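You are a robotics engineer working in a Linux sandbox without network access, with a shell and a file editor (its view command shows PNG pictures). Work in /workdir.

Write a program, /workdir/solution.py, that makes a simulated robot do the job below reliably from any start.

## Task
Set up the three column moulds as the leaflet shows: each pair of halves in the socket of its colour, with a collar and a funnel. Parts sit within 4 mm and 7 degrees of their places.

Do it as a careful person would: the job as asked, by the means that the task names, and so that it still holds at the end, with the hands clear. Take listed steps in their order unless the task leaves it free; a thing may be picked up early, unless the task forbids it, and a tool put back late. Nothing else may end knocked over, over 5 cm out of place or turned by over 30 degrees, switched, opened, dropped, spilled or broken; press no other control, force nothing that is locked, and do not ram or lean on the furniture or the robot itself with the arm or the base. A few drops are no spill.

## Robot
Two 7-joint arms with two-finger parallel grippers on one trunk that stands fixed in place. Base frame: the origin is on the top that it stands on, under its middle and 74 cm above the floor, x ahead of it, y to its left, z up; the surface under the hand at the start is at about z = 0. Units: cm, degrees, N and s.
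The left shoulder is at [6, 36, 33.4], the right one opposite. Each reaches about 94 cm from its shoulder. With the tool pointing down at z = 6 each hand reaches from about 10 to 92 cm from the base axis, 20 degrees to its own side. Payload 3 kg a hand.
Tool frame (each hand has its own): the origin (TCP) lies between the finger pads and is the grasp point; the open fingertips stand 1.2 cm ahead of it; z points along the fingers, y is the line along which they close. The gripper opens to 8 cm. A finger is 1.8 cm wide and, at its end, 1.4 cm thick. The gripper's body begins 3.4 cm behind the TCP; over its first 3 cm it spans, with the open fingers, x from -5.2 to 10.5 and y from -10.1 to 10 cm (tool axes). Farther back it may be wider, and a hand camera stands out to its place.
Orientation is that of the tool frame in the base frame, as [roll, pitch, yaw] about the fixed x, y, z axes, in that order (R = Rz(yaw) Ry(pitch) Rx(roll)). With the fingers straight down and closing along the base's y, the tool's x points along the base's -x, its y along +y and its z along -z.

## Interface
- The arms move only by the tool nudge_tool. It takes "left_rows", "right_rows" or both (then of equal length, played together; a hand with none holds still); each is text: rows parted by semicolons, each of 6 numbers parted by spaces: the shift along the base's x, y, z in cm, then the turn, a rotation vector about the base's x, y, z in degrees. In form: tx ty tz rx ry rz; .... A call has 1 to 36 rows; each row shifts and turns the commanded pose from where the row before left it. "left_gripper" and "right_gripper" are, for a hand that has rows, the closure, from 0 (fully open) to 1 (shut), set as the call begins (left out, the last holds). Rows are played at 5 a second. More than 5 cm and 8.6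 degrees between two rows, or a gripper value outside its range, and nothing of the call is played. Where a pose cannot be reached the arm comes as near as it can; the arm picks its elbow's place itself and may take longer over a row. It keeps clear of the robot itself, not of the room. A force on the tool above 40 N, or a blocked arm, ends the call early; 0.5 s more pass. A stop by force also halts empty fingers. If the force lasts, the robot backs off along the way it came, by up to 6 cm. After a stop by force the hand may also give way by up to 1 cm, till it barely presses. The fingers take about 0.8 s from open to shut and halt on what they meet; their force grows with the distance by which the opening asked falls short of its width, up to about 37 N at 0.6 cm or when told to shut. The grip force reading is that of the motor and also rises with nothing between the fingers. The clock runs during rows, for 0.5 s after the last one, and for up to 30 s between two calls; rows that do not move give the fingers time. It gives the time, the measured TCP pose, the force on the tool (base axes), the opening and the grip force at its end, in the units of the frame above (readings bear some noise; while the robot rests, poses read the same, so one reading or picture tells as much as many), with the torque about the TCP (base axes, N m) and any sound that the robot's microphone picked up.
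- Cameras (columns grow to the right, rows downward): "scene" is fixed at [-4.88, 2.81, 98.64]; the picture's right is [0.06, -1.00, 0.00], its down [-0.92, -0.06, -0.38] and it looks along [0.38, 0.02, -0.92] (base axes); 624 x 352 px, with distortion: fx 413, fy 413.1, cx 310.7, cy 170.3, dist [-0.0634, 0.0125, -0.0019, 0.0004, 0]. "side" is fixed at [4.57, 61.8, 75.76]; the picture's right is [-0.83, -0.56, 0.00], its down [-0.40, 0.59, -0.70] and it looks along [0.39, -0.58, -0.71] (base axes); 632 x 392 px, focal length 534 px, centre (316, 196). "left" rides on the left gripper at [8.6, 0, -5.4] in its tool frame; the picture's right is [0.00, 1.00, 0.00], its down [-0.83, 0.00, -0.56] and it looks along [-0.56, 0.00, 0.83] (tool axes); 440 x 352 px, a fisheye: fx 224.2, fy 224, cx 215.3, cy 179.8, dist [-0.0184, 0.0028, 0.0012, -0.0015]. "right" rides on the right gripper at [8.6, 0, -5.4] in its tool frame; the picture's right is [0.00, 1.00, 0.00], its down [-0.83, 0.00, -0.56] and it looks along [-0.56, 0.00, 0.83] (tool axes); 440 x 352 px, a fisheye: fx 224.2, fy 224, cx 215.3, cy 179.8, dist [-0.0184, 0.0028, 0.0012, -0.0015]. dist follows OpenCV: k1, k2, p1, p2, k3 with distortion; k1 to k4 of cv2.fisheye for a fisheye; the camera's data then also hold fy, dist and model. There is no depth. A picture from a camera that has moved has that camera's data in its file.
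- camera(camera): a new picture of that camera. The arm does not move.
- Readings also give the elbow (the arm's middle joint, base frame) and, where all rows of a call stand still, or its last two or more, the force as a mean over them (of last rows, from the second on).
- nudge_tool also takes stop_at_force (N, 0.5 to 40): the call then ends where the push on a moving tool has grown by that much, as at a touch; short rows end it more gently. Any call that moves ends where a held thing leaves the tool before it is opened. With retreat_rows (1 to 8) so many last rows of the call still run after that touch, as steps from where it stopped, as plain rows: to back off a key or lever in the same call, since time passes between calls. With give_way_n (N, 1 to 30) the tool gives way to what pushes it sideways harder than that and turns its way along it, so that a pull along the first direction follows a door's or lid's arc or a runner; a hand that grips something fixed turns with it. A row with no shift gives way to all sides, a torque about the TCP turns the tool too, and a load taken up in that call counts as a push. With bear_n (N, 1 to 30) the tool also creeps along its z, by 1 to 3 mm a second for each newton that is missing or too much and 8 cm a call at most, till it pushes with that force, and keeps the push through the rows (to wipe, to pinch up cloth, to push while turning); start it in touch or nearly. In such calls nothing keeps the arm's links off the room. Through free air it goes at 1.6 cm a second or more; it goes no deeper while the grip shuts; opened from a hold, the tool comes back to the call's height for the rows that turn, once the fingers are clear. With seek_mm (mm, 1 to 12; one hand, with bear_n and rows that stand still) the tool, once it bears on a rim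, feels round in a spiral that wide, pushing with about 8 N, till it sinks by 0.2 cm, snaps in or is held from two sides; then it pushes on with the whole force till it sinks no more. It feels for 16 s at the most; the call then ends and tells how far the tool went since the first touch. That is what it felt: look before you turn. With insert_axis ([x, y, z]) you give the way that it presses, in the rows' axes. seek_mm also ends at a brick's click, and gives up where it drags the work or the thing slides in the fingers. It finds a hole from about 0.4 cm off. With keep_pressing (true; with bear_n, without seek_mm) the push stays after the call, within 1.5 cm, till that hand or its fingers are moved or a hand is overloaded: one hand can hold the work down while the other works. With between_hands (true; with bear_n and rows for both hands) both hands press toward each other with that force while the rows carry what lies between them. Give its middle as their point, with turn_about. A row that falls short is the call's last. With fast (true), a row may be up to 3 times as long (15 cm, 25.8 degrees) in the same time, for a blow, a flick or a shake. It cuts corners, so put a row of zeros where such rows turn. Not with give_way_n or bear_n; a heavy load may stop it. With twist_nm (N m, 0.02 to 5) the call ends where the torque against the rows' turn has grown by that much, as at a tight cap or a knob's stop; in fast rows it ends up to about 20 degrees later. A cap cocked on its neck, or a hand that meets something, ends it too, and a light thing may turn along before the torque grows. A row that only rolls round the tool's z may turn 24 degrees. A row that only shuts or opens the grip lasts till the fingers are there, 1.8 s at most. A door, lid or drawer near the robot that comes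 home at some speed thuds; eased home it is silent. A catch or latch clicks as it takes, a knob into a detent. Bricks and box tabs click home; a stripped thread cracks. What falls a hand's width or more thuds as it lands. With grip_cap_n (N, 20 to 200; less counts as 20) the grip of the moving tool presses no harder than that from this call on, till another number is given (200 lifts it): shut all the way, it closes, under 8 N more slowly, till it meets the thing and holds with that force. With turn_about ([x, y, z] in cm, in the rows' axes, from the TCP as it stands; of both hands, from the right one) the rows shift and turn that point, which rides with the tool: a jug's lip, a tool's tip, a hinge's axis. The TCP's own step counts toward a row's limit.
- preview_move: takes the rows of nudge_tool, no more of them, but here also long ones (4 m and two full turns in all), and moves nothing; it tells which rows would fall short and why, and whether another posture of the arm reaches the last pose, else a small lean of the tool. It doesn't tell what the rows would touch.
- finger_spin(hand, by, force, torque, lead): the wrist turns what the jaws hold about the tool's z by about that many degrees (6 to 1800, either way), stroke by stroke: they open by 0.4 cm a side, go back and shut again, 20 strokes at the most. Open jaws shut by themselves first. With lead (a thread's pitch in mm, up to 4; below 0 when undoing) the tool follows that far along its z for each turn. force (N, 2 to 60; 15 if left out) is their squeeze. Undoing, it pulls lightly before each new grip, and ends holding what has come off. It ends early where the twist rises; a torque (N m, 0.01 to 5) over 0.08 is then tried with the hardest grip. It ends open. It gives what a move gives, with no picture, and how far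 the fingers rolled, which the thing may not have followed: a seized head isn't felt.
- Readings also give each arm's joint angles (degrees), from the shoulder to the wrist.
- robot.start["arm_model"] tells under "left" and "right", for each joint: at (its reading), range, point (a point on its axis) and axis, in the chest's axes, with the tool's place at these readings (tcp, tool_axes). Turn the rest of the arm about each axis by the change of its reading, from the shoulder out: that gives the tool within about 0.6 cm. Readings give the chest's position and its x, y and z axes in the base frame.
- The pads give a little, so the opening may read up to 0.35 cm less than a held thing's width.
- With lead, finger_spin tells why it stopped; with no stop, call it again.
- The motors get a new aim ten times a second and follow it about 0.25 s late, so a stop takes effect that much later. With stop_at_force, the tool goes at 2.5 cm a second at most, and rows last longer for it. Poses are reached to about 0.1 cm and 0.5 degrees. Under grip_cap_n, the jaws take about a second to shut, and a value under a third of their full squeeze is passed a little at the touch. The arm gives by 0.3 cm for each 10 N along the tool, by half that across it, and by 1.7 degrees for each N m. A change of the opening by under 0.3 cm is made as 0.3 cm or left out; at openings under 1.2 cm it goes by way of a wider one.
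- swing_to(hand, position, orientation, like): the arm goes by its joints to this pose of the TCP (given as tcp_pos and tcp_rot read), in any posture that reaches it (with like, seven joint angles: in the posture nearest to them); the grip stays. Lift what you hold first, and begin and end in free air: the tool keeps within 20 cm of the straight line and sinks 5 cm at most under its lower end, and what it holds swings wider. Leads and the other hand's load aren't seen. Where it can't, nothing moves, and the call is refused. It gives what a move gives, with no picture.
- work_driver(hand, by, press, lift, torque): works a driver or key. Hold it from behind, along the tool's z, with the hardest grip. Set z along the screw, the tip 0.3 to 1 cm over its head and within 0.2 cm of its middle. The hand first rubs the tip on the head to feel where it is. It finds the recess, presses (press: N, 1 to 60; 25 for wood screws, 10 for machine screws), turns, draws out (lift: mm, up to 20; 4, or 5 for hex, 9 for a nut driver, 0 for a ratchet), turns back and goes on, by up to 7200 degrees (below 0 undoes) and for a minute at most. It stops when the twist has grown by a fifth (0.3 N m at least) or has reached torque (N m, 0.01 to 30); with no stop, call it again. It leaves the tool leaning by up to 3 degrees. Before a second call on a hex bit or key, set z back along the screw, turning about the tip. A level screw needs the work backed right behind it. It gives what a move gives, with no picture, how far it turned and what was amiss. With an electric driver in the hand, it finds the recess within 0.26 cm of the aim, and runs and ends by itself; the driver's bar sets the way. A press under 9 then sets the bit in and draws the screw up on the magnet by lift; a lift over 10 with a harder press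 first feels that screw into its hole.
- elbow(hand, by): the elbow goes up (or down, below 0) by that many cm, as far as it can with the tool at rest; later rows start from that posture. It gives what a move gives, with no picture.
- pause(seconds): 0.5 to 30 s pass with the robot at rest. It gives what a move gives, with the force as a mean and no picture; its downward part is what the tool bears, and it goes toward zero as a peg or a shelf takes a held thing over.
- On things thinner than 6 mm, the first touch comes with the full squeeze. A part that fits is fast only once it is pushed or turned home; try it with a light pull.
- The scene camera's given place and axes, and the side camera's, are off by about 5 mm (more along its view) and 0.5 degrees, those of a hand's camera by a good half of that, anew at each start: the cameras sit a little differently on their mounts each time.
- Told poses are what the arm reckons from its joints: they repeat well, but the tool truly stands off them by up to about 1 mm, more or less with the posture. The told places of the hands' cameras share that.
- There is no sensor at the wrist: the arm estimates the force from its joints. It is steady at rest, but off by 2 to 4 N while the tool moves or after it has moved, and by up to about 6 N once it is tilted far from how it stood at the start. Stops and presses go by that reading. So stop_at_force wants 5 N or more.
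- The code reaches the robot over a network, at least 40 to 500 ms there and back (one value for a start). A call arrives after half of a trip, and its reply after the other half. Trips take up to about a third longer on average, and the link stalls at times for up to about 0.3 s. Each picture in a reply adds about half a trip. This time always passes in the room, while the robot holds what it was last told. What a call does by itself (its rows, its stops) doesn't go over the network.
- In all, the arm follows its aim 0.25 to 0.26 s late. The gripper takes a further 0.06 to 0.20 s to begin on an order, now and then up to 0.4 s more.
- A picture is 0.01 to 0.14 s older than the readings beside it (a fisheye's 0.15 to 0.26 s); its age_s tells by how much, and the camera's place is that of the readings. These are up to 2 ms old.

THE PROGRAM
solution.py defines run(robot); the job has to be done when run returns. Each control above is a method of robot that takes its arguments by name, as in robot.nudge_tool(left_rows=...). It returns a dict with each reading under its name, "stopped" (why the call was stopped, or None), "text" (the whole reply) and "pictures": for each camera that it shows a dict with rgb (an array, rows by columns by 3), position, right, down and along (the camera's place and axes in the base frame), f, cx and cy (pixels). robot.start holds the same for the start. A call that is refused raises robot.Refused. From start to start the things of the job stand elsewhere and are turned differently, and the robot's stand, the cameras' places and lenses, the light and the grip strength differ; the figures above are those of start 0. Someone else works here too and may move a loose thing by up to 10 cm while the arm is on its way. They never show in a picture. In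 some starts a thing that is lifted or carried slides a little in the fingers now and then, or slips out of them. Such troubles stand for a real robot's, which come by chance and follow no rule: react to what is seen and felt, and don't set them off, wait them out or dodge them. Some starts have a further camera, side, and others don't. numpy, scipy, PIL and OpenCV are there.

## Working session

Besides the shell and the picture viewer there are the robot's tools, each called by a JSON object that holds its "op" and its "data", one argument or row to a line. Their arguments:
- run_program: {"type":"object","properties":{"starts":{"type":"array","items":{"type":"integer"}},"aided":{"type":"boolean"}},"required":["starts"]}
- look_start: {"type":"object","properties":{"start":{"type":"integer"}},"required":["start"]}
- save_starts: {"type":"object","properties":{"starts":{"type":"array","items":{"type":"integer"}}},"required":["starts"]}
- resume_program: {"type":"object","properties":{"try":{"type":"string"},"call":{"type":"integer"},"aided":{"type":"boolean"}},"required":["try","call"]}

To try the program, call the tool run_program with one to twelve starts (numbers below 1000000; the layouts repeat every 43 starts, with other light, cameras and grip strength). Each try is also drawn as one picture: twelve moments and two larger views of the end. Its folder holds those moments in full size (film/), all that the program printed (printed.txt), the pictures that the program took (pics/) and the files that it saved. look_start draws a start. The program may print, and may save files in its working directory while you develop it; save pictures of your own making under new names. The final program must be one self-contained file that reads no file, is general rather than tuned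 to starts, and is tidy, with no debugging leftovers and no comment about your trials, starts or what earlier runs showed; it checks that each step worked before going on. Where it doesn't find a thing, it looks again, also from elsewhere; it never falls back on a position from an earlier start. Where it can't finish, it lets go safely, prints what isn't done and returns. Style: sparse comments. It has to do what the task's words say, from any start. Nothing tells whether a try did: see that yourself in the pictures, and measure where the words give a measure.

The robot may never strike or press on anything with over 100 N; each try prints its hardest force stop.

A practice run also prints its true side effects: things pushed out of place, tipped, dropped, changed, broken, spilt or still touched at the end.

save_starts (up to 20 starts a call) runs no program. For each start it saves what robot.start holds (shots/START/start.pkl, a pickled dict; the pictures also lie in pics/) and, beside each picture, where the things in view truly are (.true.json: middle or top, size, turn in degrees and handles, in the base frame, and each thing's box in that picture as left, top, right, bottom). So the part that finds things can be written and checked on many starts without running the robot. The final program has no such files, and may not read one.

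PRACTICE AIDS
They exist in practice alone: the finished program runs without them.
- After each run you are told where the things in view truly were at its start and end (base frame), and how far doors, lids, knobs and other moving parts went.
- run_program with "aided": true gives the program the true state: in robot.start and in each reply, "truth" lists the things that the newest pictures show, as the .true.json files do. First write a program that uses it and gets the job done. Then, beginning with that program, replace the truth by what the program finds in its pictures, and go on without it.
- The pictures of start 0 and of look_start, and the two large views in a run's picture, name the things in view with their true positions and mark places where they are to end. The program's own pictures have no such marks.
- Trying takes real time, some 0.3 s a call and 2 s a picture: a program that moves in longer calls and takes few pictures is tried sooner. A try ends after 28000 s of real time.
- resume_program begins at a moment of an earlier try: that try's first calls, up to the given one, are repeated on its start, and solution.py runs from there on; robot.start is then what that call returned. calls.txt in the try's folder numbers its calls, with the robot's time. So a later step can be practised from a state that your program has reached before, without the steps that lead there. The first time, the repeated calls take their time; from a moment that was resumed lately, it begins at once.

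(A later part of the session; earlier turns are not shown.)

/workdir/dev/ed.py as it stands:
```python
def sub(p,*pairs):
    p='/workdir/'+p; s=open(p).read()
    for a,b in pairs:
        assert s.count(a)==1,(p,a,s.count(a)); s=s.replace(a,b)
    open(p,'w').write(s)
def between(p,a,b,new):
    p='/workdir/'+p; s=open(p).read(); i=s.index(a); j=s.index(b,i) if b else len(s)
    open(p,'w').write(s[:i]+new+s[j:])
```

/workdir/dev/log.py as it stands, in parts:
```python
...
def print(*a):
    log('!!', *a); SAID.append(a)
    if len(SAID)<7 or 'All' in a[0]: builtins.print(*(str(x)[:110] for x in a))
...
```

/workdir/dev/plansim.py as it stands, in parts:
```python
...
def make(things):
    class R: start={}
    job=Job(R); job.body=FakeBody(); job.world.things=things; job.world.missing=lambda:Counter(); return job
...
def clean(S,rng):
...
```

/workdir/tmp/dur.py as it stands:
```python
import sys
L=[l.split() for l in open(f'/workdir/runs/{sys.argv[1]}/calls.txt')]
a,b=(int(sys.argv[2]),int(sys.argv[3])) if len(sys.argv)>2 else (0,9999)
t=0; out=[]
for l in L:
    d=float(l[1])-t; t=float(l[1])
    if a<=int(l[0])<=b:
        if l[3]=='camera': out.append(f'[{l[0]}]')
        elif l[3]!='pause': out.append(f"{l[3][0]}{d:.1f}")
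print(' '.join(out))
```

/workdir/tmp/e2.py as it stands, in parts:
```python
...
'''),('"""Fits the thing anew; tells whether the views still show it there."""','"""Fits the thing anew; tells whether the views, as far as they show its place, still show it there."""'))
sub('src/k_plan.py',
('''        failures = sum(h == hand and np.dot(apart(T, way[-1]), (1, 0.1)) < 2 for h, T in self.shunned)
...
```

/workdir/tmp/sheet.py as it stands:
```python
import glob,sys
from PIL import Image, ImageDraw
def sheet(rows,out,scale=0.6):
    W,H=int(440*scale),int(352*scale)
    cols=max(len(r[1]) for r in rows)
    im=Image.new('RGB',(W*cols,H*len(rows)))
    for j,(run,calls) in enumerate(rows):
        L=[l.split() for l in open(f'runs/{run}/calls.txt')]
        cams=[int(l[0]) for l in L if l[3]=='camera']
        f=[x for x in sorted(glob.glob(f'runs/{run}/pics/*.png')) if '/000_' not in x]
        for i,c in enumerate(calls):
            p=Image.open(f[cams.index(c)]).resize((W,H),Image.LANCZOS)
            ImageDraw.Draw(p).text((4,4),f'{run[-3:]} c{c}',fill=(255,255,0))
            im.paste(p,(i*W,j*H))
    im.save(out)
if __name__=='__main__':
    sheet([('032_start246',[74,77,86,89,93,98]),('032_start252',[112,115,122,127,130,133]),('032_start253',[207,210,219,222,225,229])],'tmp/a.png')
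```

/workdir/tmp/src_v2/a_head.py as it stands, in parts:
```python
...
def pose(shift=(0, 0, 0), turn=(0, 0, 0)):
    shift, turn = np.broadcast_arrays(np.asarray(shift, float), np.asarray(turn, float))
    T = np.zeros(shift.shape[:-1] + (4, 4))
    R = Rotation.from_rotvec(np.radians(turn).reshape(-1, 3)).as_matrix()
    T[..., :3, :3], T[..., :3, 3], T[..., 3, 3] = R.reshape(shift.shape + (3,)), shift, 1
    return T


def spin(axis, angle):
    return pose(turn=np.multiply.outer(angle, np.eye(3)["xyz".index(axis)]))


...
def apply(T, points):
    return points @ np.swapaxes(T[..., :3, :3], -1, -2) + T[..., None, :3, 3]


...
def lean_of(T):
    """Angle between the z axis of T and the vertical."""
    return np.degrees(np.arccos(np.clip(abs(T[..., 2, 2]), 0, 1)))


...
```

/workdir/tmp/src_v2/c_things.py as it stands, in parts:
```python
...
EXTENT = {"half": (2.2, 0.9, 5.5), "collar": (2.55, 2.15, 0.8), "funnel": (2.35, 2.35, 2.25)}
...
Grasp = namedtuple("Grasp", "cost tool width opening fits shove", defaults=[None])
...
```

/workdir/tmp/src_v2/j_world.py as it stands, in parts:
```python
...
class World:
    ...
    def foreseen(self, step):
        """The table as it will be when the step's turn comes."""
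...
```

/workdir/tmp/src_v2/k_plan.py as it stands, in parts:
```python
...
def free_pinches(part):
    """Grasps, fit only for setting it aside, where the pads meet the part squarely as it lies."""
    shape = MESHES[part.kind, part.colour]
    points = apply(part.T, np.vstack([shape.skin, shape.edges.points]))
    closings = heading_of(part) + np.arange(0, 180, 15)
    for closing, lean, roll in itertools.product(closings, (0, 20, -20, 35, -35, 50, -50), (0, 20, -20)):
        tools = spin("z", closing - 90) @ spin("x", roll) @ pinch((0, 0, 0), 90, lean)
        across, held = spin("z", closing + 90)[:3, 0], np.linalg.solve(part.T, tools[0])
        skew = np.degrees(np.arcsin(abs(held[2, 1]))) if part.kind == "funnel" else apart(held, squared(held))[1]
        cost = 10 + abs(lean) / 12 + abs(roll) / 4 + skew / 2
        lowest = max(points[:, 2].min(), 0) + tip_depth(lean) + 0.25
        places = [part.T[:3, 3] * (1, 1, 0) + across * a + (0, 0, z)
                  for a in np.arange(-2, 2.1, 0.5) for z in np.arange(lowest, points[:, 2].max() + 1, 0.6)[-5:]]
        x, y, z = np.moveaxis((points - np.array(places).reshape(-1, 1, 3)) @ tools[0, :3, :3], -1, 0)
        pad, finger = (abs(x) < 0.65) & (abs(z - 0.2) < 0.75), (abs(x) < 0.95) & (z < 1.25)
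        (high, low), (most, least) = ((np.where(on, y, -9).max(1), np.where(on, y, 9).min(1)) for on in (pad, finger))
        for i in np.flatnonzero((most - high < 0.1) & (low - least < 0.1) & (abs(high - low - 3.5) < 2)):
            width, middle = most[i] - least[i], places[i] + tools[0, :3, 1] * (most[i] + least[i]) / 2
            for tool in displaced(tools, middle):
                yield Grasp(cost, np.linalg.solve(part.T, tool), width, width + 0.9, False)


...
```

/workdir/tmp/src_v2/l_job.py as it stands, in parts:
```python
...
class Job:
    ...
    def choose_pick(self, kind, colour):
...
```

View /workdir/tmp/a.png

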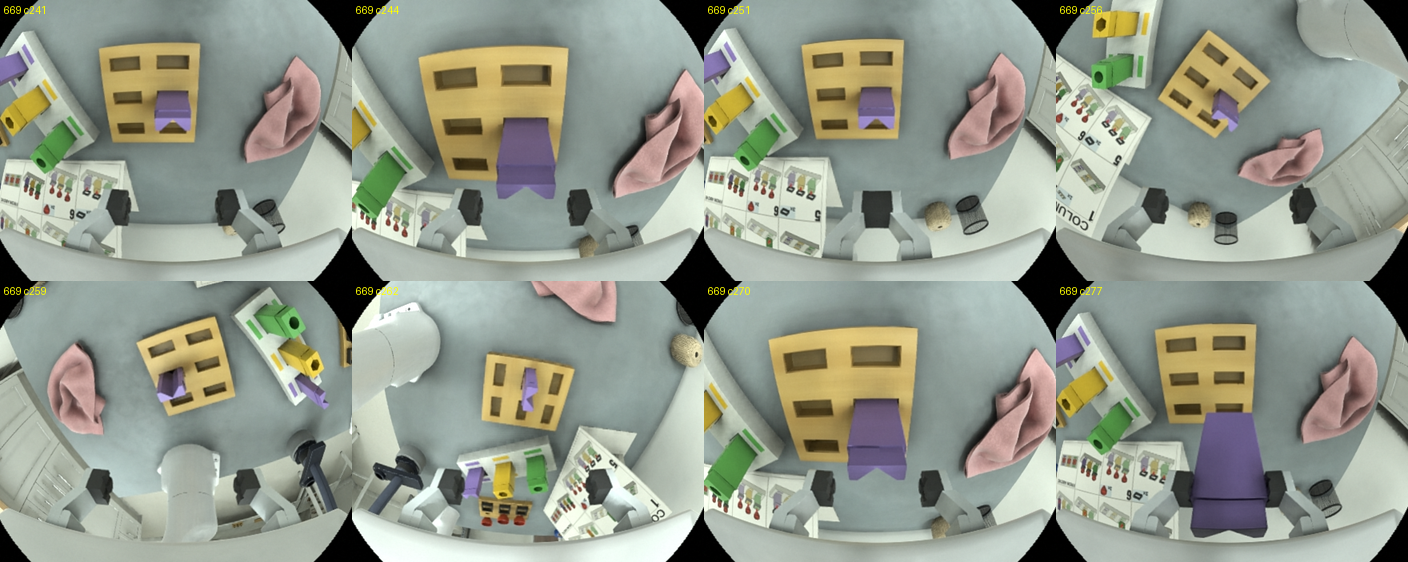

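```bash
cd /workdir && cat tmp/p5.py; cat dev/plansim.py; nproc
```

```text
import sys; sys.path.insert(0,'dev')
from plansim import *
for S in map(int,sys.argv[1:]):
    th=clean(S,np.random.default_rng(S)); job=make(th); say=[]; t=time.time()
    try:
        while job.world.undone() and len(say)<18: carry(job,job.world.undone()[0],say)
    except Setback as e: say.append('!! '+str(e))
    odd=[s for s in say if '[' in s or ('funnel' in s and 'lean0' not in s) or '!!' in s or 'w1.' in s]
    print(S,len(say),f'{time.time()-t:.0f}s',odd[:4],flush=True)
import sys,os; sys.path.insert(0,'/workdir/dev')
from vis import *
def layout(S):
    seen={}
    for f in glob.glob(f'/workdir/shots/{S}/pics/*.true.json'):
        d=json.load(open(f)); d=d if isinstance(d,list) else d.get('things',d)
        for t in d: seen[(t['name'],tuple(np.round(t['centre'],0)))]=t
    th=from_truth(seen.values())
    return th
class FakeBody:
    def __init__(s): s.q={h:PARK for h in HANDS}; s.rng=np.random.default_rng(0)
    def joints(s,h): return s.q[h]
    def swing(s,h,goal,space,load=()):
        if not any(space.route(s.q[h],goal,load,s.rng) for _ in range(3)): raise Setback('no route')
        s.q[h]=goal
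def spots(self,near):
    return self._free(near)
def make(things):
    class R: start={}
    job=Job(R); job.body=FakeBody(); job.world.things=things; job.world.missing=lambda:Counter(); return job
import vis
class AllTable:
    likeness={'table':np.ones((4,4),np.float32)}
    def project(s,p): return np.ones((len(p),2))
_bv=vis.best_views
vis.best_views=lambda views,*a:[AllTable()] if not views else _bv(views,*a)
def carry(job,step,say=None):
    t=time.time(); pick=job.choose_pick(*step); w=job.world
    if not isinstance(pick,Pick): raise Setback('push')
    job.go_over(pick,pick.part.T); job.shunned.pop()
    if pick.grasp.shove is not None:
        pick.part.T=displaced(pick.part.T,pick.grasp.shove); say.append(f'SHOVE {pick.grasp.shove} {time.time()-t:.0f}s'); return
    w.things.remove(pick.part); job.load,job.origin,w.held=pick,pick.part.T,pick.part
    pick.part.T=raised(pick.part.T,job.retreat[2,3]-(pick.part.T@pick.grasp.tool)[2,3])
    goal=job.choose_goal(step); job.go_over(pick,goal.T); goal.seat and job.shunned.pop()
    if say is not None: say.append(f"{pick.hand[0]} {pick.part} w{pick.grasp.width:.1f} c{pick.grasp.cost:.0f} lean{lean_of(job.origin@pick.grasp.tool):.0f}->{goal.seat or np.round(goal.T[:3,3])} {time.time()-t:.0f}s")
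    pick.part.T,pick.part.seat=goal.T,goal.seat; w.things.append(pick.part); job.load=w.held=None
    return goal.seat

def clean(S,rng):
    th=layout(S); out=[]
    for t in th:
        if t.kind=='leaflet': t.T=t.T.copy()
        if any(o.kind==t.kind and np.linalg.norm(o.T[:3,3]-t.T[:3,3])<1.2 for o in out): continue
        out.append(t)
    def add(kind,c,yaw): x=Thing(kind,None,pose((*c,0),(0,0,yaw))); x.tilt=0; out.append(x)
    if not any(t.kind=='rack' for t in out):
        P=np.array([t.T[:2,3] for t in out if t.kind=='half' and abs(t.T[2,3]-6.3)<.1]); add('rack',(P.min(0)+P.max(0))/2,90)
    if not any(t.kind=='tray' for t in out):
        L=[t for t in out if t.kind in('collar','funnel') and t.tilt<1 and abs(t.T[2,3]-(2.4 if t.kind=='collar' else 2.6))<.05]
        yaw=np.median([yaw_of(t.T)%180 for t in L]); R=spin('z',yaw-90)[:2,:2]
        P=np.array([R.T@t.T[:2,3]+(0,-3.6 if t.kind=='collar' else 3.8) for t in L]); add('tray',R@((P[:,0].min()+P[:,0].max())/2,np.median(P[:,1])),yaw)
    if not any(t.kind=='leaflet' for t in out): add('leaflet',(53.5,3),-89)
    for t in out:
        if t.tilt>15 and t.kind=='funnel':
            for k in range(50):
                t.T=pose(t.T[:3,3])@spin('z',rng.uniform(0,360))@spin('x',t.tilt)
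                if point_gap(apply(t.T,MESHES['funnel',None].skin),solids_of(o for o in out if o is not t)).min()>.05: break
        if t.tilt>15 and t.kind=='collar':
            T0=t.T; tray=[o for o in out if o.kind=='tray'][0]; d=t.T[:3,3]-tray.T[:3,3]; d=tray.T[:3,:3].T@d
            d=tray.T[:3,:3]@(np.sign(d)*(np.array([1,0,0]) if abs(d[0])-7.5>abs(d[1])-10 else np.array([0,1,0])))
            t.T=displaced(T0,(0,0,0),np.cross((0,0,1),d)*t.tilt)
    return out
2
```

```bash
cd /workdir && python - <<'E'
import sys; sys.path.insert(0,'dev')
from ed import sub
sub('src/k_plan.py',
('''        pad, finger = (abs(x) < 0.65) & (abs(z - 0.2) < 0.75), (abs(x) < 0.95) & (z < 1.25)
        (high, low), (most, least) = ((np.where(on, y, -9).max(1), np.where(on, y, 9).min(1)) for on in (pad, finger))
''','''        pad, finger, ahead = (abs(x) < 0.65) & (abs(z - 0.2) < 0.75), (abs(x) < 0.95) & (z < 1.25), abs(x) < 0.65
        (high, low), (most, least), (top, bottom) = ((np.where(on, y, -9).max(1), np.where(on, y, 9).min(1))
                                                     for on in (pad, finger, ahead & (abs(z - 1) < 1)))
        # A part that widens beyond the fingertips would be wedged against the table.
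        wedge = np.maximum(top - bottom - (high - low), 0)
'''),
('''yield Grasp(cost, np.linalg.solve(part.T, tool), width, width + 0.9, False)''','''yield Grasp(cost + 30 * wedge[i], np.linalg.solve(part.T, tool), width, width + 0.9, False)'''))
E
sh dev/build.sh final; cat > tmp/w1.py <<'E'
import sys; sys.path.insert(0,'dev')
from plansim import *
th=clean(19,np.random.default_rng(0))
f=[t for t in th if t.kind=='funnel' and t.tilt>15][0]
for az in (3,-10,15):
  f.T=pose((22.1,-34,1.8))@spin('z',az)@spin('x',63)
  job=make([t for t in th]); w=job.world.foreseen(('funnel','purple')); 
  w.things=[t for t in w.things if t.seat or t.kind not in EXTENT or t is f]; w.missing=lambda:Counter(); job.world=w
  G=list(free_pinches(f)); rim=apply(f.T,np.array([[0,0,1.7]]))[0]
  t=time.time(); pick=job.choose_pick('funnel','purple'); T=f.T@pick.grasp.tool
  print(len(G),pick.hand,pick.grasp.cost,pick.grasp.width,T[:3,3],(rim-T[:3,3])@T[:3,:3],lean_of(T),time.time()-t,flush=True)
E
timeout 550 python tmp/w1.py
```

```text
2007 solution.py
2432 right 27.394437578522975 4.854588903935305 [ 22.36 -35.62   2.96] [-0.18 -0.1   0.39] 50.0 7.574065208435059
2432 left 24.682340709782515 4.858843469823281 [ 22.5  -34.99   3.19] [ 0.54 -0.03  0.88] 27.990890717782857 58.18659520149231
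2432 right 22.092693906432828 4.8484207923652605 [ 22.79 -35.91   2.96] [ 0.05 -0.03  0.66] 50.0 5.5111024379730225
```

{"op": "run_program", "data": {
  "starts": [558159,539053,194751,702291,813494,352956],
  "aided": false
}}

```text
start 558159: the program ran to its end; ended at 997 s after 618 calls; force stops 0; side effects: none; picture: runs/045_start558159/film.png
truly, at the start (base frame, cm): column stand middle [25.6, -1.2, 1.7], turned -29.0 degrees; green column half middle [21.9, 31.1, 6.3], turned -90.0 degrees; green column half middle [27.5, 23.9, 6.3], turned -90.0 degrees; column collar middle [21.9, -19.9, 2.4], turned -90.0 degrees; pouring funnel middle [22.1, -34.0, 1.7], turned -177.0 degrees; yellow column half middle [37.2, 26.3, 5.5], turned 86.0 degrees; yellow column half middle [33.1, 31.1, 6.3], turned -90.0 degrees; column collar middle [28.5, -19.9, 2.4], turned -90.0 degrees; pouring funnel middle [28.5, -27.3, 2.6], turned 90.0 degrees; purple column half middle [27.5, 31.1, 6.3], turned 90.0 degrees; purple column half middle [33.1, 23.9, 6.3], turned 90.0 degrees; column collar middle [35.1, -19.9, 2.4], turned -90.0 degrees; pouring funnel middle [35.1, -27.3, 2.6], turned 90.0 degrees; column mould leaflet middle [53.3, 2.9, 13.3], turned -89.0 degrees; ball of twine middle [63.0, 49.0, 3.5], turned 120.0 degrees; funnel holder middle [28.5, -23.5, 0.8], turned -90.0 degrees
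truly, at the end (base frame, cm): column stand middle [25.6, -1.2, 1.7], turned -29.0 degrees; green column half middle [17.7, 2.1, 6.7], turned 151.0 degrees; green column half middle [18.6, 3.6, 6.7], turned -29.0 degrees; column collar middle [25.5, -1.3, 11.2], turned -29.0 degrees; pouring funnel middle [33.0, -5.4, 13.2], turned 155.0 degrees; yellow column half middle [25.2, -2.1, 6.7], turned 151.0 degrees; yellow column half middle [26.0, -0.5, 6.7], turned -29.0 degrees; column collar middle [18.2, 2.8, 11.2], turned -29.0 degrees; pouring funnel middle [18.2, 2.8, 13.2], turned 85.0 degrees; purple column half middle [33.5, -4.5, 6.7], turned -29.0 degrees; purple column half middle [32.6, -6.1, 6.7], turned 151.0 degrees; column collar middle [33.1, -5.3, 11.2], turned -29.0 degrees; pouring funnel middle [25.6, -1.4, 13.2], turned 91.0 degrees
Setback: the right hand did not get there: stopped in row 5 (right hand): the held thing left the tool; the commanded pose is now the measured one
Setback: the right hand did not get there: stopped in row 3 (right hand): the held thing left the tool; the commanded pose is now the measured one
Setback: the left hand did not get there: stopped in row 5 (left hand): the held thing left the tool; the commanded pose is now the measured one
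All three moulds are set up.

start 539053: the program ran to its end; ended at 849 s after 533 calls; force stops 0; side effects: none; picture: runs/045_start539053/film.png
truly, at the start (base frame, cm): column stand middle [28.4, 0.8, 1.7], turned 16.0 degrees; green column half middle [26.9, 26.1, 6.3], turned -90.0 degrees; green column half middle [32.5, 18.9, 6.3], turned -90.0 degrees; column collar middle [26.9, -24.9, 2.4], turned -90.0 degrees; pouring funnel middle [25.3, -40.2, 1.7], turned 83.0 degrees; yellow column half middle [26.9, 18.9, 6.3], turned 90.0 degrees; yellow column half middle [38.1, 26.1, 6.3], turned -90.0 degrees; column collar middle [33.5, -24.9, 2.4], turned -90.0 degrees; pouring funnel middle [33.5, -32.3, 2.6], turned 90.0 degrees; purple column half middle [32.5, 26.1, 6.3], turned 90.0 degrees; purple column half middle [38.1, 18.9, 6.3], turned 90.0 degrees; column collar middle [40.1, -24.9, 2.4], turned -90.0 degrees; pouring funnel middle [40.1, -32.3, 2.6], turned 90.0 degrees; column mould leaflet middle [57.1, -8.8, 13.3], turned -95.0 degrees; funnel holder middle [33.5, -28.5, 0.8], turned -90.0 degrees; masking tape middle [66.5, -49.0, 1.3], turned 90.0 degrees
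truly, at the end (base frame, cm): column stand middle [28.4, 0.8, 1.7], turned 16.0 degrees; green column half middle [20.5, -2.4, 6.7], turned -164.0 degrees; green column half middle [20.0, -0.7, 6.7], turned 16.0 degrees; column collar middle [28.5, 0.8, 11.2], turned -164.0 degrees; pouring funnel middle [36.7, 3.2, 13.2], turned 67.0 degrees; yellow column half middle [28.2, 1.7, 6.7], turned 16.0 degrees; yellow column half middle [28.7, -0.1, 6.7], turned -164.0 degrees; column collar middle [20.3, -1.6, 11.2], turned 16.0 degrees; pouring funnel middle [20.3, -1.6, 13.2], turned 104.0 degrees; purple column half middle [36.8, 2.3, 6.7], turned -164.0 degrees; purple column half middle [36.4, 4.1, 6.7], turned 16.0 degrees; column collar middle [36.6, 3.2, 11.2], turned 16.0 degrees; pouring funnel middle [28.5, 0.7, 13.2], turned 75.0 degrees
Setback: the left hand did not get there: stopped in row 5 (left hand): the held thing left the tool; the commanded pose is now the measured one
All three moulds are set up.

start 194751: the program ran to its end; ended at 790 s after 515 calls; force stops 0; side effects: none; picture: runs/045_start194751/film.png
truly, at the start (base frame, cm): column stand middle [27.8, 3.9, 1.7], turned 146.0 degrees; green column half middle [26.9, 36.1, 6.3], turned -90.0 degrees; green column half middle [32.5, 28.9, 6.3], turned -90.0 degrees; column collar middle [26.9, -14.9, 2.4], turned -90.0 degrees; pouring funnel middle [26.4, -30.3, 1.8], turned -12.0 degrees; yellow column half middle [26.9, 28.9, 6.3], turned 90.0 degrees; yellow column half middle [38.1, 36.1, 6.3], turned -90.0 degrees; column collar middle [33.5, -14.9, 2.4], turned -90.0 degrees; pouring funnel middle [33.5, -22.3, 2.6], turned 90.0 degrees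; purple column half middle [32.5, 36.1, 6.3], turned 90.0 degrees; purple column half middle [38.1, 28.9, 6.3], turned 90.0 degrees; column collar middle [42.0, -19.2, 2.4], turned 74.0 degrees; pouring funnel middle [43.5, -27.9, 2.3], turned 84.0 degrees; ball of twine middle [68.0, 54.0, 3.5], turned 120.0 degrees; column mould leaflet middle [57.9, 11.6, 13.3], turned -97.0 degrees; shell holder middle [32.5, 32.5, 1.4], turned -90.0 degrees
truly, at the end (base frame, cm): column stand middle [27.8, 3.9, 1.7], turned 146.0 degrees; green column half middle [35.3, 0.0, 6.7], turned -34.0 degrees; green column half middle [34.3, -1.5, 6.7], turned 146.0 degrees; column collar middle [20.7, 8.6, 11.2], turned -34.0 degrees; pouring funnel middle [20.6, 8.6, 13.2], turned -48.0 degrees; yellow column half middle [27.2, 3.1, 6.7], turned 146.0 degrees; yellow column half middle [28.2, 4.6, 6.7], turned -34.0 degrees; column collar middle [27.7, 3.8, 11.2], turned -34.0 degrees; pouring funnel middle [27.8, 3.8, 13.2], turned 91.0 degrees; purple column half middle [21.2, 9.3, 6.7], turned -34.0 degrees; purple column half middle [20.2, 7.8, 6.7], turned 147.0 degrees; column collar middle [34.9, -0.8, 11.2], turned 146.0 degrees; pouring funnel middle [34.8, -0.9, 13.2], turned 86.0 degrees
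All three moulds are set up.

start 702291: the program ran to its end; ended at 1061 s after 666 calls; force stops 0; side effects: none; picture: runs/045_start702291/film.png
truly, at the start (base frame, cm): column stand middle [29.2, 11.9, 1.7], turned -70.0 degrees; green column half middle [21.9, 41.1, 6.3], turned -90.0 degrees; green column half middle [27.5, 33.9, 6.3], turned -90.0 degrees; column collar middle [17.5, -11.8, 1.9], turned -90.0 degrees; pouring funnel middle [20.8, -25.2, 1.8], turned -31.0 degrees; yellow column half middle [21.9, 33.9, 6.3], turned 90.0 degrees; yellow column half middle [33.1, 41.1, 6.3], turned -90.0 degrees; column collar middle [28.5, -9.9, 2.4], turned -90.0 degrees; pouring funnel middle [28.5, -17.3, 2.6], turned 90.0 degrees; purple column half middle [27.5, 41.1, 6.3], turned 90.0 degrees; purple column half middle [33.1, 33.9, 6.3], turned 90.0 degrees; column collar middle [34.8, -8.2, 2.4], turned 94.0 degrees; pouring funnel middle [35.1, -17.3, 2.6], turned 90.0 degrees; column mould leaflet middle [53.5, 6.2, 13.3], turned -85.0 degrees; pink face cloth middle [31.0, 64.4, 1.8], its own corners [[28.5, 66.0, 0.3], [18.4, 63.6, 0.5], [22.4, 61.9, 2.3], [38.0, 56.6, 0.3]], 36% lying open; ball of twine middle [63.0, 59.0, 3.5], turned 120.0 degrees
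truly, at the end (base frame, cm): column stand middle [29.2, 11.9, 1.7], turned -70.0 degrees; green column half middle [27.3, 20.2, 6.7], turned -70.0 degrees; green column half middle [25.6, 19.6, 6.7], turned 110.0 degrees; column collar middle [32.0, 3.9, 11.2], turned 110.0 degrees; pouring funnel middle [32.1, 4.0, 13.2], turned 81.0 degrees; yellow column half middle [28.3, 11.5, 6.7], turned 110.0 degrees; yellow column half middle [30.1, 12.2, 6.7], turned -70.0 degrees; column collar middle [26.4, 19.9, 11.2], turned -70.0 degrees; pouring funnel middle [26.5, 19.8, 13.2], turned 50.0 degrees; purple column half middle [31.2, 3.6, 6.7], turned 110.0 degrees; purple column half middle [32.9, 4.2, 6.7], turned -70.0 degrees; column collar middle [29.2, 11.8, 11.2], turned 110.0 degrees; pouring funnel middle [29.1, 11.8, 13.2], turned 85.0 degrees; pink face cloth middle [31.0, 64.4, 1.8], its own corners [[28.5, 66.0, 0.3], [18.4, 63.6, 0.5], [22.4, 61.9, 2.3], [38.0, 56.6, 0.3]], 36% lying open
Setback: the collar does not go into its place
All three moulds are set up.

start 813494: the program ran to its end; ended at 841 s after 513 calls; force stops 0; side effects: none; picture: runs/045_start813494/film.png
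truly, at the start (base frame, cm): column stand middle [21.8, -2.4, 1.7], turned 16.0 degrees; green column half middle [21.9, 31.1, 6.3], turned -90.0 degrees; green column half middle [27.5, 23.9, 6.3], turned -90.0 degrees; column collar middle [21.9, -19.9, 2.4], turned -90.0 degrees; pouring funnel middle [18.3, -32.7, 2.3], turned -159.0 degrees; yellow column half middle [21.9, 23.9, 6.3], turned 90.0 degrees; yellow column half middle [33.1, 31.1, 6.3], turned -90.0 degrees; column collar middle [28.5, -19.9, 2.4], turned -90.0 degrees; pouring funnel middle [28.5, -27.3, 2.6], turned 90.0 degrees; purple column half middle [27.5, 31.1, 6.3], turned 90.0 degrees; purple column half middle [33.1, 23.9, 6.3], turned 90.0 degrees; column collar middle [35.1, -19.9, 2.4], turned -90.0 degrees; pouring funnel middle [35.1, -27.3, 2.6], turned 90.0 degrees; masking tape middle [61.5, -44.0, 1.3], turned 90.0 degrees; column mould leaflet middle [51.1, 6.6, 13.3], turned -92.0 degrees; ball of twine middle [63.0, 49.0, 3.5], turned 120.0 degrees
truly, at the end (base frame, cm): column stand middle [21.8, -2.4, 1.7], turned 16.0 degrees; green column half middle [13.4, -3.9, 6.7], turned 16.0 degrees; green column half middle [13.9, -5.7, 6.7], turned -164.0 degrees; column collar middle [21.8, -2.4, 11.2], turned -163.0 degrees; pouring funnel middle [29.9, 0.0, 13.2], turned -170.0 degrees; yellow column half middle [21.6, -1.5, 6.7], turned 16.0 degrees; yellow column half middle [22.1, -3.2, 6.7], turned -164.0 degrees; column collar middle [30.1, 0.0, 11.2], turned -164.0 degrees; pouring funnel middle [21.8, -2.4, 13.2], turned 75.0 degrees; purple column half middle [29.7, 0.9, 6.7], turned 16.0 degrees; purple column half middle [30.3, -0.8, 6.7], turned -164.0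 degrees; column collar middle [13.7, -4.7, 11.2], turned -164.0 degrees; pouring funnel middle [13.6, -4.8, 13.2], turned 79.0 degrees
All three moulds are set up.

start 352956: the program ran to its end; ended at 1068 s after 571 calls; force stops 0; side effects: none; picture: runs/045_start352956/film.png
truly, at the start (base frame, cm): column stand middle [27.9, -1.8, 1.7], turned -5.0 degrees; green column half middle [21.9, 31.1, 6.3], turned -90.0 degrees; green column half middle [27.5, 23.9, 6.3], turned -90.0 degrees; column collar middle [21.6, -20.2, 2.4], turned -98.0 degrees; pouring funnel middle [18.8, -35.0, 1.8], turned -179.0 degrees; yellow column half middle [21.9, 23.9, 6.3], turned 90.0 degrees; yellow column half middle [21.9, 18.9, 5.5], turned 5.0 degrees; column collar middle [28.2, -21.0, 2.4], turned -98.0 degrees; pouring funnel middle [27.2, -28.4, 2.6], turned 82.0 degrees; purple column half middle [27.5, 31.1, 6.3], turned 90.0 degrees; purple column half middle [33.1, 23.9, 6.3], turned 90.0 degrees; column collar middle [38.8, -19.7, 1.8], turned -79.0 degrees; pouring funnel middle [33.7, -29.3, 2.6], turned 82.0 degrees; masking tape middle [61.5, -44.0, 1.3], turned 90.0 degrees; column mould leaflet middle [53.7, 3.3, 13.3], turned -89.0 degrees; shell holder middle [27.5, 27.5, 1.4], turned -90.0 degrees
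truly, at the end (base frame, cm): column stand middle [27.9, -1.8, 1.7], turned -5.0 degrees; green column half middle [19.5, -0.2, 6.7], turned -5.0 degrees; green column half middle [19.3, -2.0, 6.7], turned 175.0 degrees; column collar middle [27.9, -1.8, 11.2], turned 175.0 degrees; pouring funnel middle [36.3, -2.5, 13.2], turned -111.0 degrees; yellow column half middle [27.9, -0.9, 6.7], turned -5.0 degrees; yellow column half middle [27.8, -2.7, 6.7], turned 175.0 degrees; column collar middle [19.4, -1.1, 11.2], turned -4.0 degrees; pouring funnel middle [27.9, -1.7, 13.2], turned 72.0 degrees; purple column half middle [36.4, -1.6, 6.7], turned -5.0 degrees; purple column half middle [36.3, -3.4, 6.7], turned 175.0 degrees; column collar middle [36.3, -2.5, 11.2], turned 175.0 degrees; pouring funnel middle [19.4, -1.1, 13.2], turned 76.0 degrees
Setback: the collar is not where it was
Setback: the fingers did not shut on the funnel
All three moulds are set up.
```

```bash
cd /workdir && cat src/*.py | cmp - solution.py && cmp solution.py runs/045_start352956/solution.py && echo "final build in place"; cp solution.py tmp/final_v3.py; rm -rf tmp/src_v3; cp -r src tmp/src_v3; ls runs | tail -7; python tmp/dur.py 045_start702291 280 560; echo; python tmp/dur.py 045_start352956 400 571
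```

```text
final build in place
044_start558116
045_start194751
045_start352956
045_start539053
045_start558159
045_start702291
045_start813494
[280] s2.9 s2.4 [284] n1.2 n4.4 [288] n2.0 [291] n6.2 n1.5 n1.6 [296] n1.5 [299] s3.3 n1.2 [303] n1.0 s1.4 n1.2 [308] n2.0 [311] n1.0 n1.8 n1.5 n1.2 n1.6 [318] s2.6 [321] n1.2 n1.0 [325] n2.0 [328] n5.4 n1.4 n1.2 [333] n1.1 [336] s3.1 n1.2 [340] n2.0 [343] n1.0 n1.8 n1.5 n1.2 n1.6 [350] s2.7 [353] n1.9 n1.1 [357] n2.0 [360] n5.4 n1.6 n1.2 [365] n1.1 [368] s3.7 s1.5 s1.4 s2.8 s2.6 s1.7 n2.2 [377] n1.9 [380] n1.0 n2.6 n1.6 n1.2 n1.8 [387] s1.4 s2.3 [391] n1.1 n1.4 [395] n2.0 [398] n4.6 n1.6 [402] n1.3 [405] n4.5 n1.6 [409] n1.3 [412] n4.6 n1.7 [416] n1.4 [419] n4.5 n1.6 [423] n1.3 [426] n4.4 n1.6 [430] n1.3 [433] n4.4 n1.7 [437] n1.3 [440] n2.6 n1.2 [444] n1.5 [447] n4.6 n1.6 n1.0 s1.9 [453] s3.8 [456] s3.5 s3.3 [460] [462] s5.4 s3.6 [466] n2.2 n4.7 n1.4 n1.2 [472] n1.9 [475] s3.9 n1.4 [479] n2.2 [482] n1.0 n1.6 n1.6 n1.2 n1.9 [489] s2.4 s2.1 [493] n1.2 n0.8 [497] n2.0 [500] n5.2 n1.5 n1.0 [505] n1.1 [508] s4.9 n1.4 [512] n2.2 [515] n1.2 n2.2 n1.6 n1.2 n1.7 [522] s2.6 s2.0 [526] n1.3 n1.4 [530] n2.1 [533] n2.4 n1.0 [537] n1.6 [540] n4.2 n1.5 n1.2 [545] n1.1 [548] s2.3 s2.0 n1.2 [553] n2.6 [556] n1.3 n2.0 n1.6 n1.2

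[400] n1.5 n1.1 [404] n2.3 [407] n5.5 n1.7 n1.3 [412] n1.4 [415] s2.9 n1.5 [419] n2.5 [422] n1.5 n2.4 n2.0 n1.4 n1.8 [429] s2.5 s2.0 [433] n1.6 n1.6 [437] n2.4 [440] n5.1 n1.7 n1.5 [445] n1.4 [448] s3.3 s1.6 n1.4 [453] n2.9 [456] n1.5 n2.3 n2.0 n1.5 n2.2 [463] s2.2 s1.8 [467] n1.5 n2.3 [471] n2.5 [474] n5.0 n1.6 n1.4 [479] n1.5 [482] s32.6 s2.5 n1.5 [487] n2.4 [490] n2.3 s27.0 n1.5 [495] n2.6 [498] n1.2 n3.6 n3.5 n1.9 n2.5 s1.7 s1.7 n1.8 [508] s2.3 s2.1 [512] s3.9 [515] s4.0 s3.8 [519] s5.2 s2.8 s2.9 s2.0 n1.4 [526] n2.3 [529] n1.3 n3.4 n2.1 n1.5 n2.3 [536] s1.7 s1.6 s1.9 s2.0 [542] n1.5 n2.3 [546] n2.3 [549] n5.1 n1.6 n1.4 [554] n1.4 [557] s3.7 n1.9 [561] s4.1 [564] s3.9 s3.8 [568] s2.6 s2.3 s2.2
```

```bash
cd /workdir && python - <<'E'
import sys; sys.path.insert(0,'tmp')
from sheet import sheet
r='045_start702291'; q='045_start352956'
sheet([(r,[377,380,387,391,395]),(r,[398,402,426,444,453]),(r,[462,466,472,482,497]),(q,[490,498,508,529,536])],'tmp/a.png',0.75)
E
```

```text
(no output)
```

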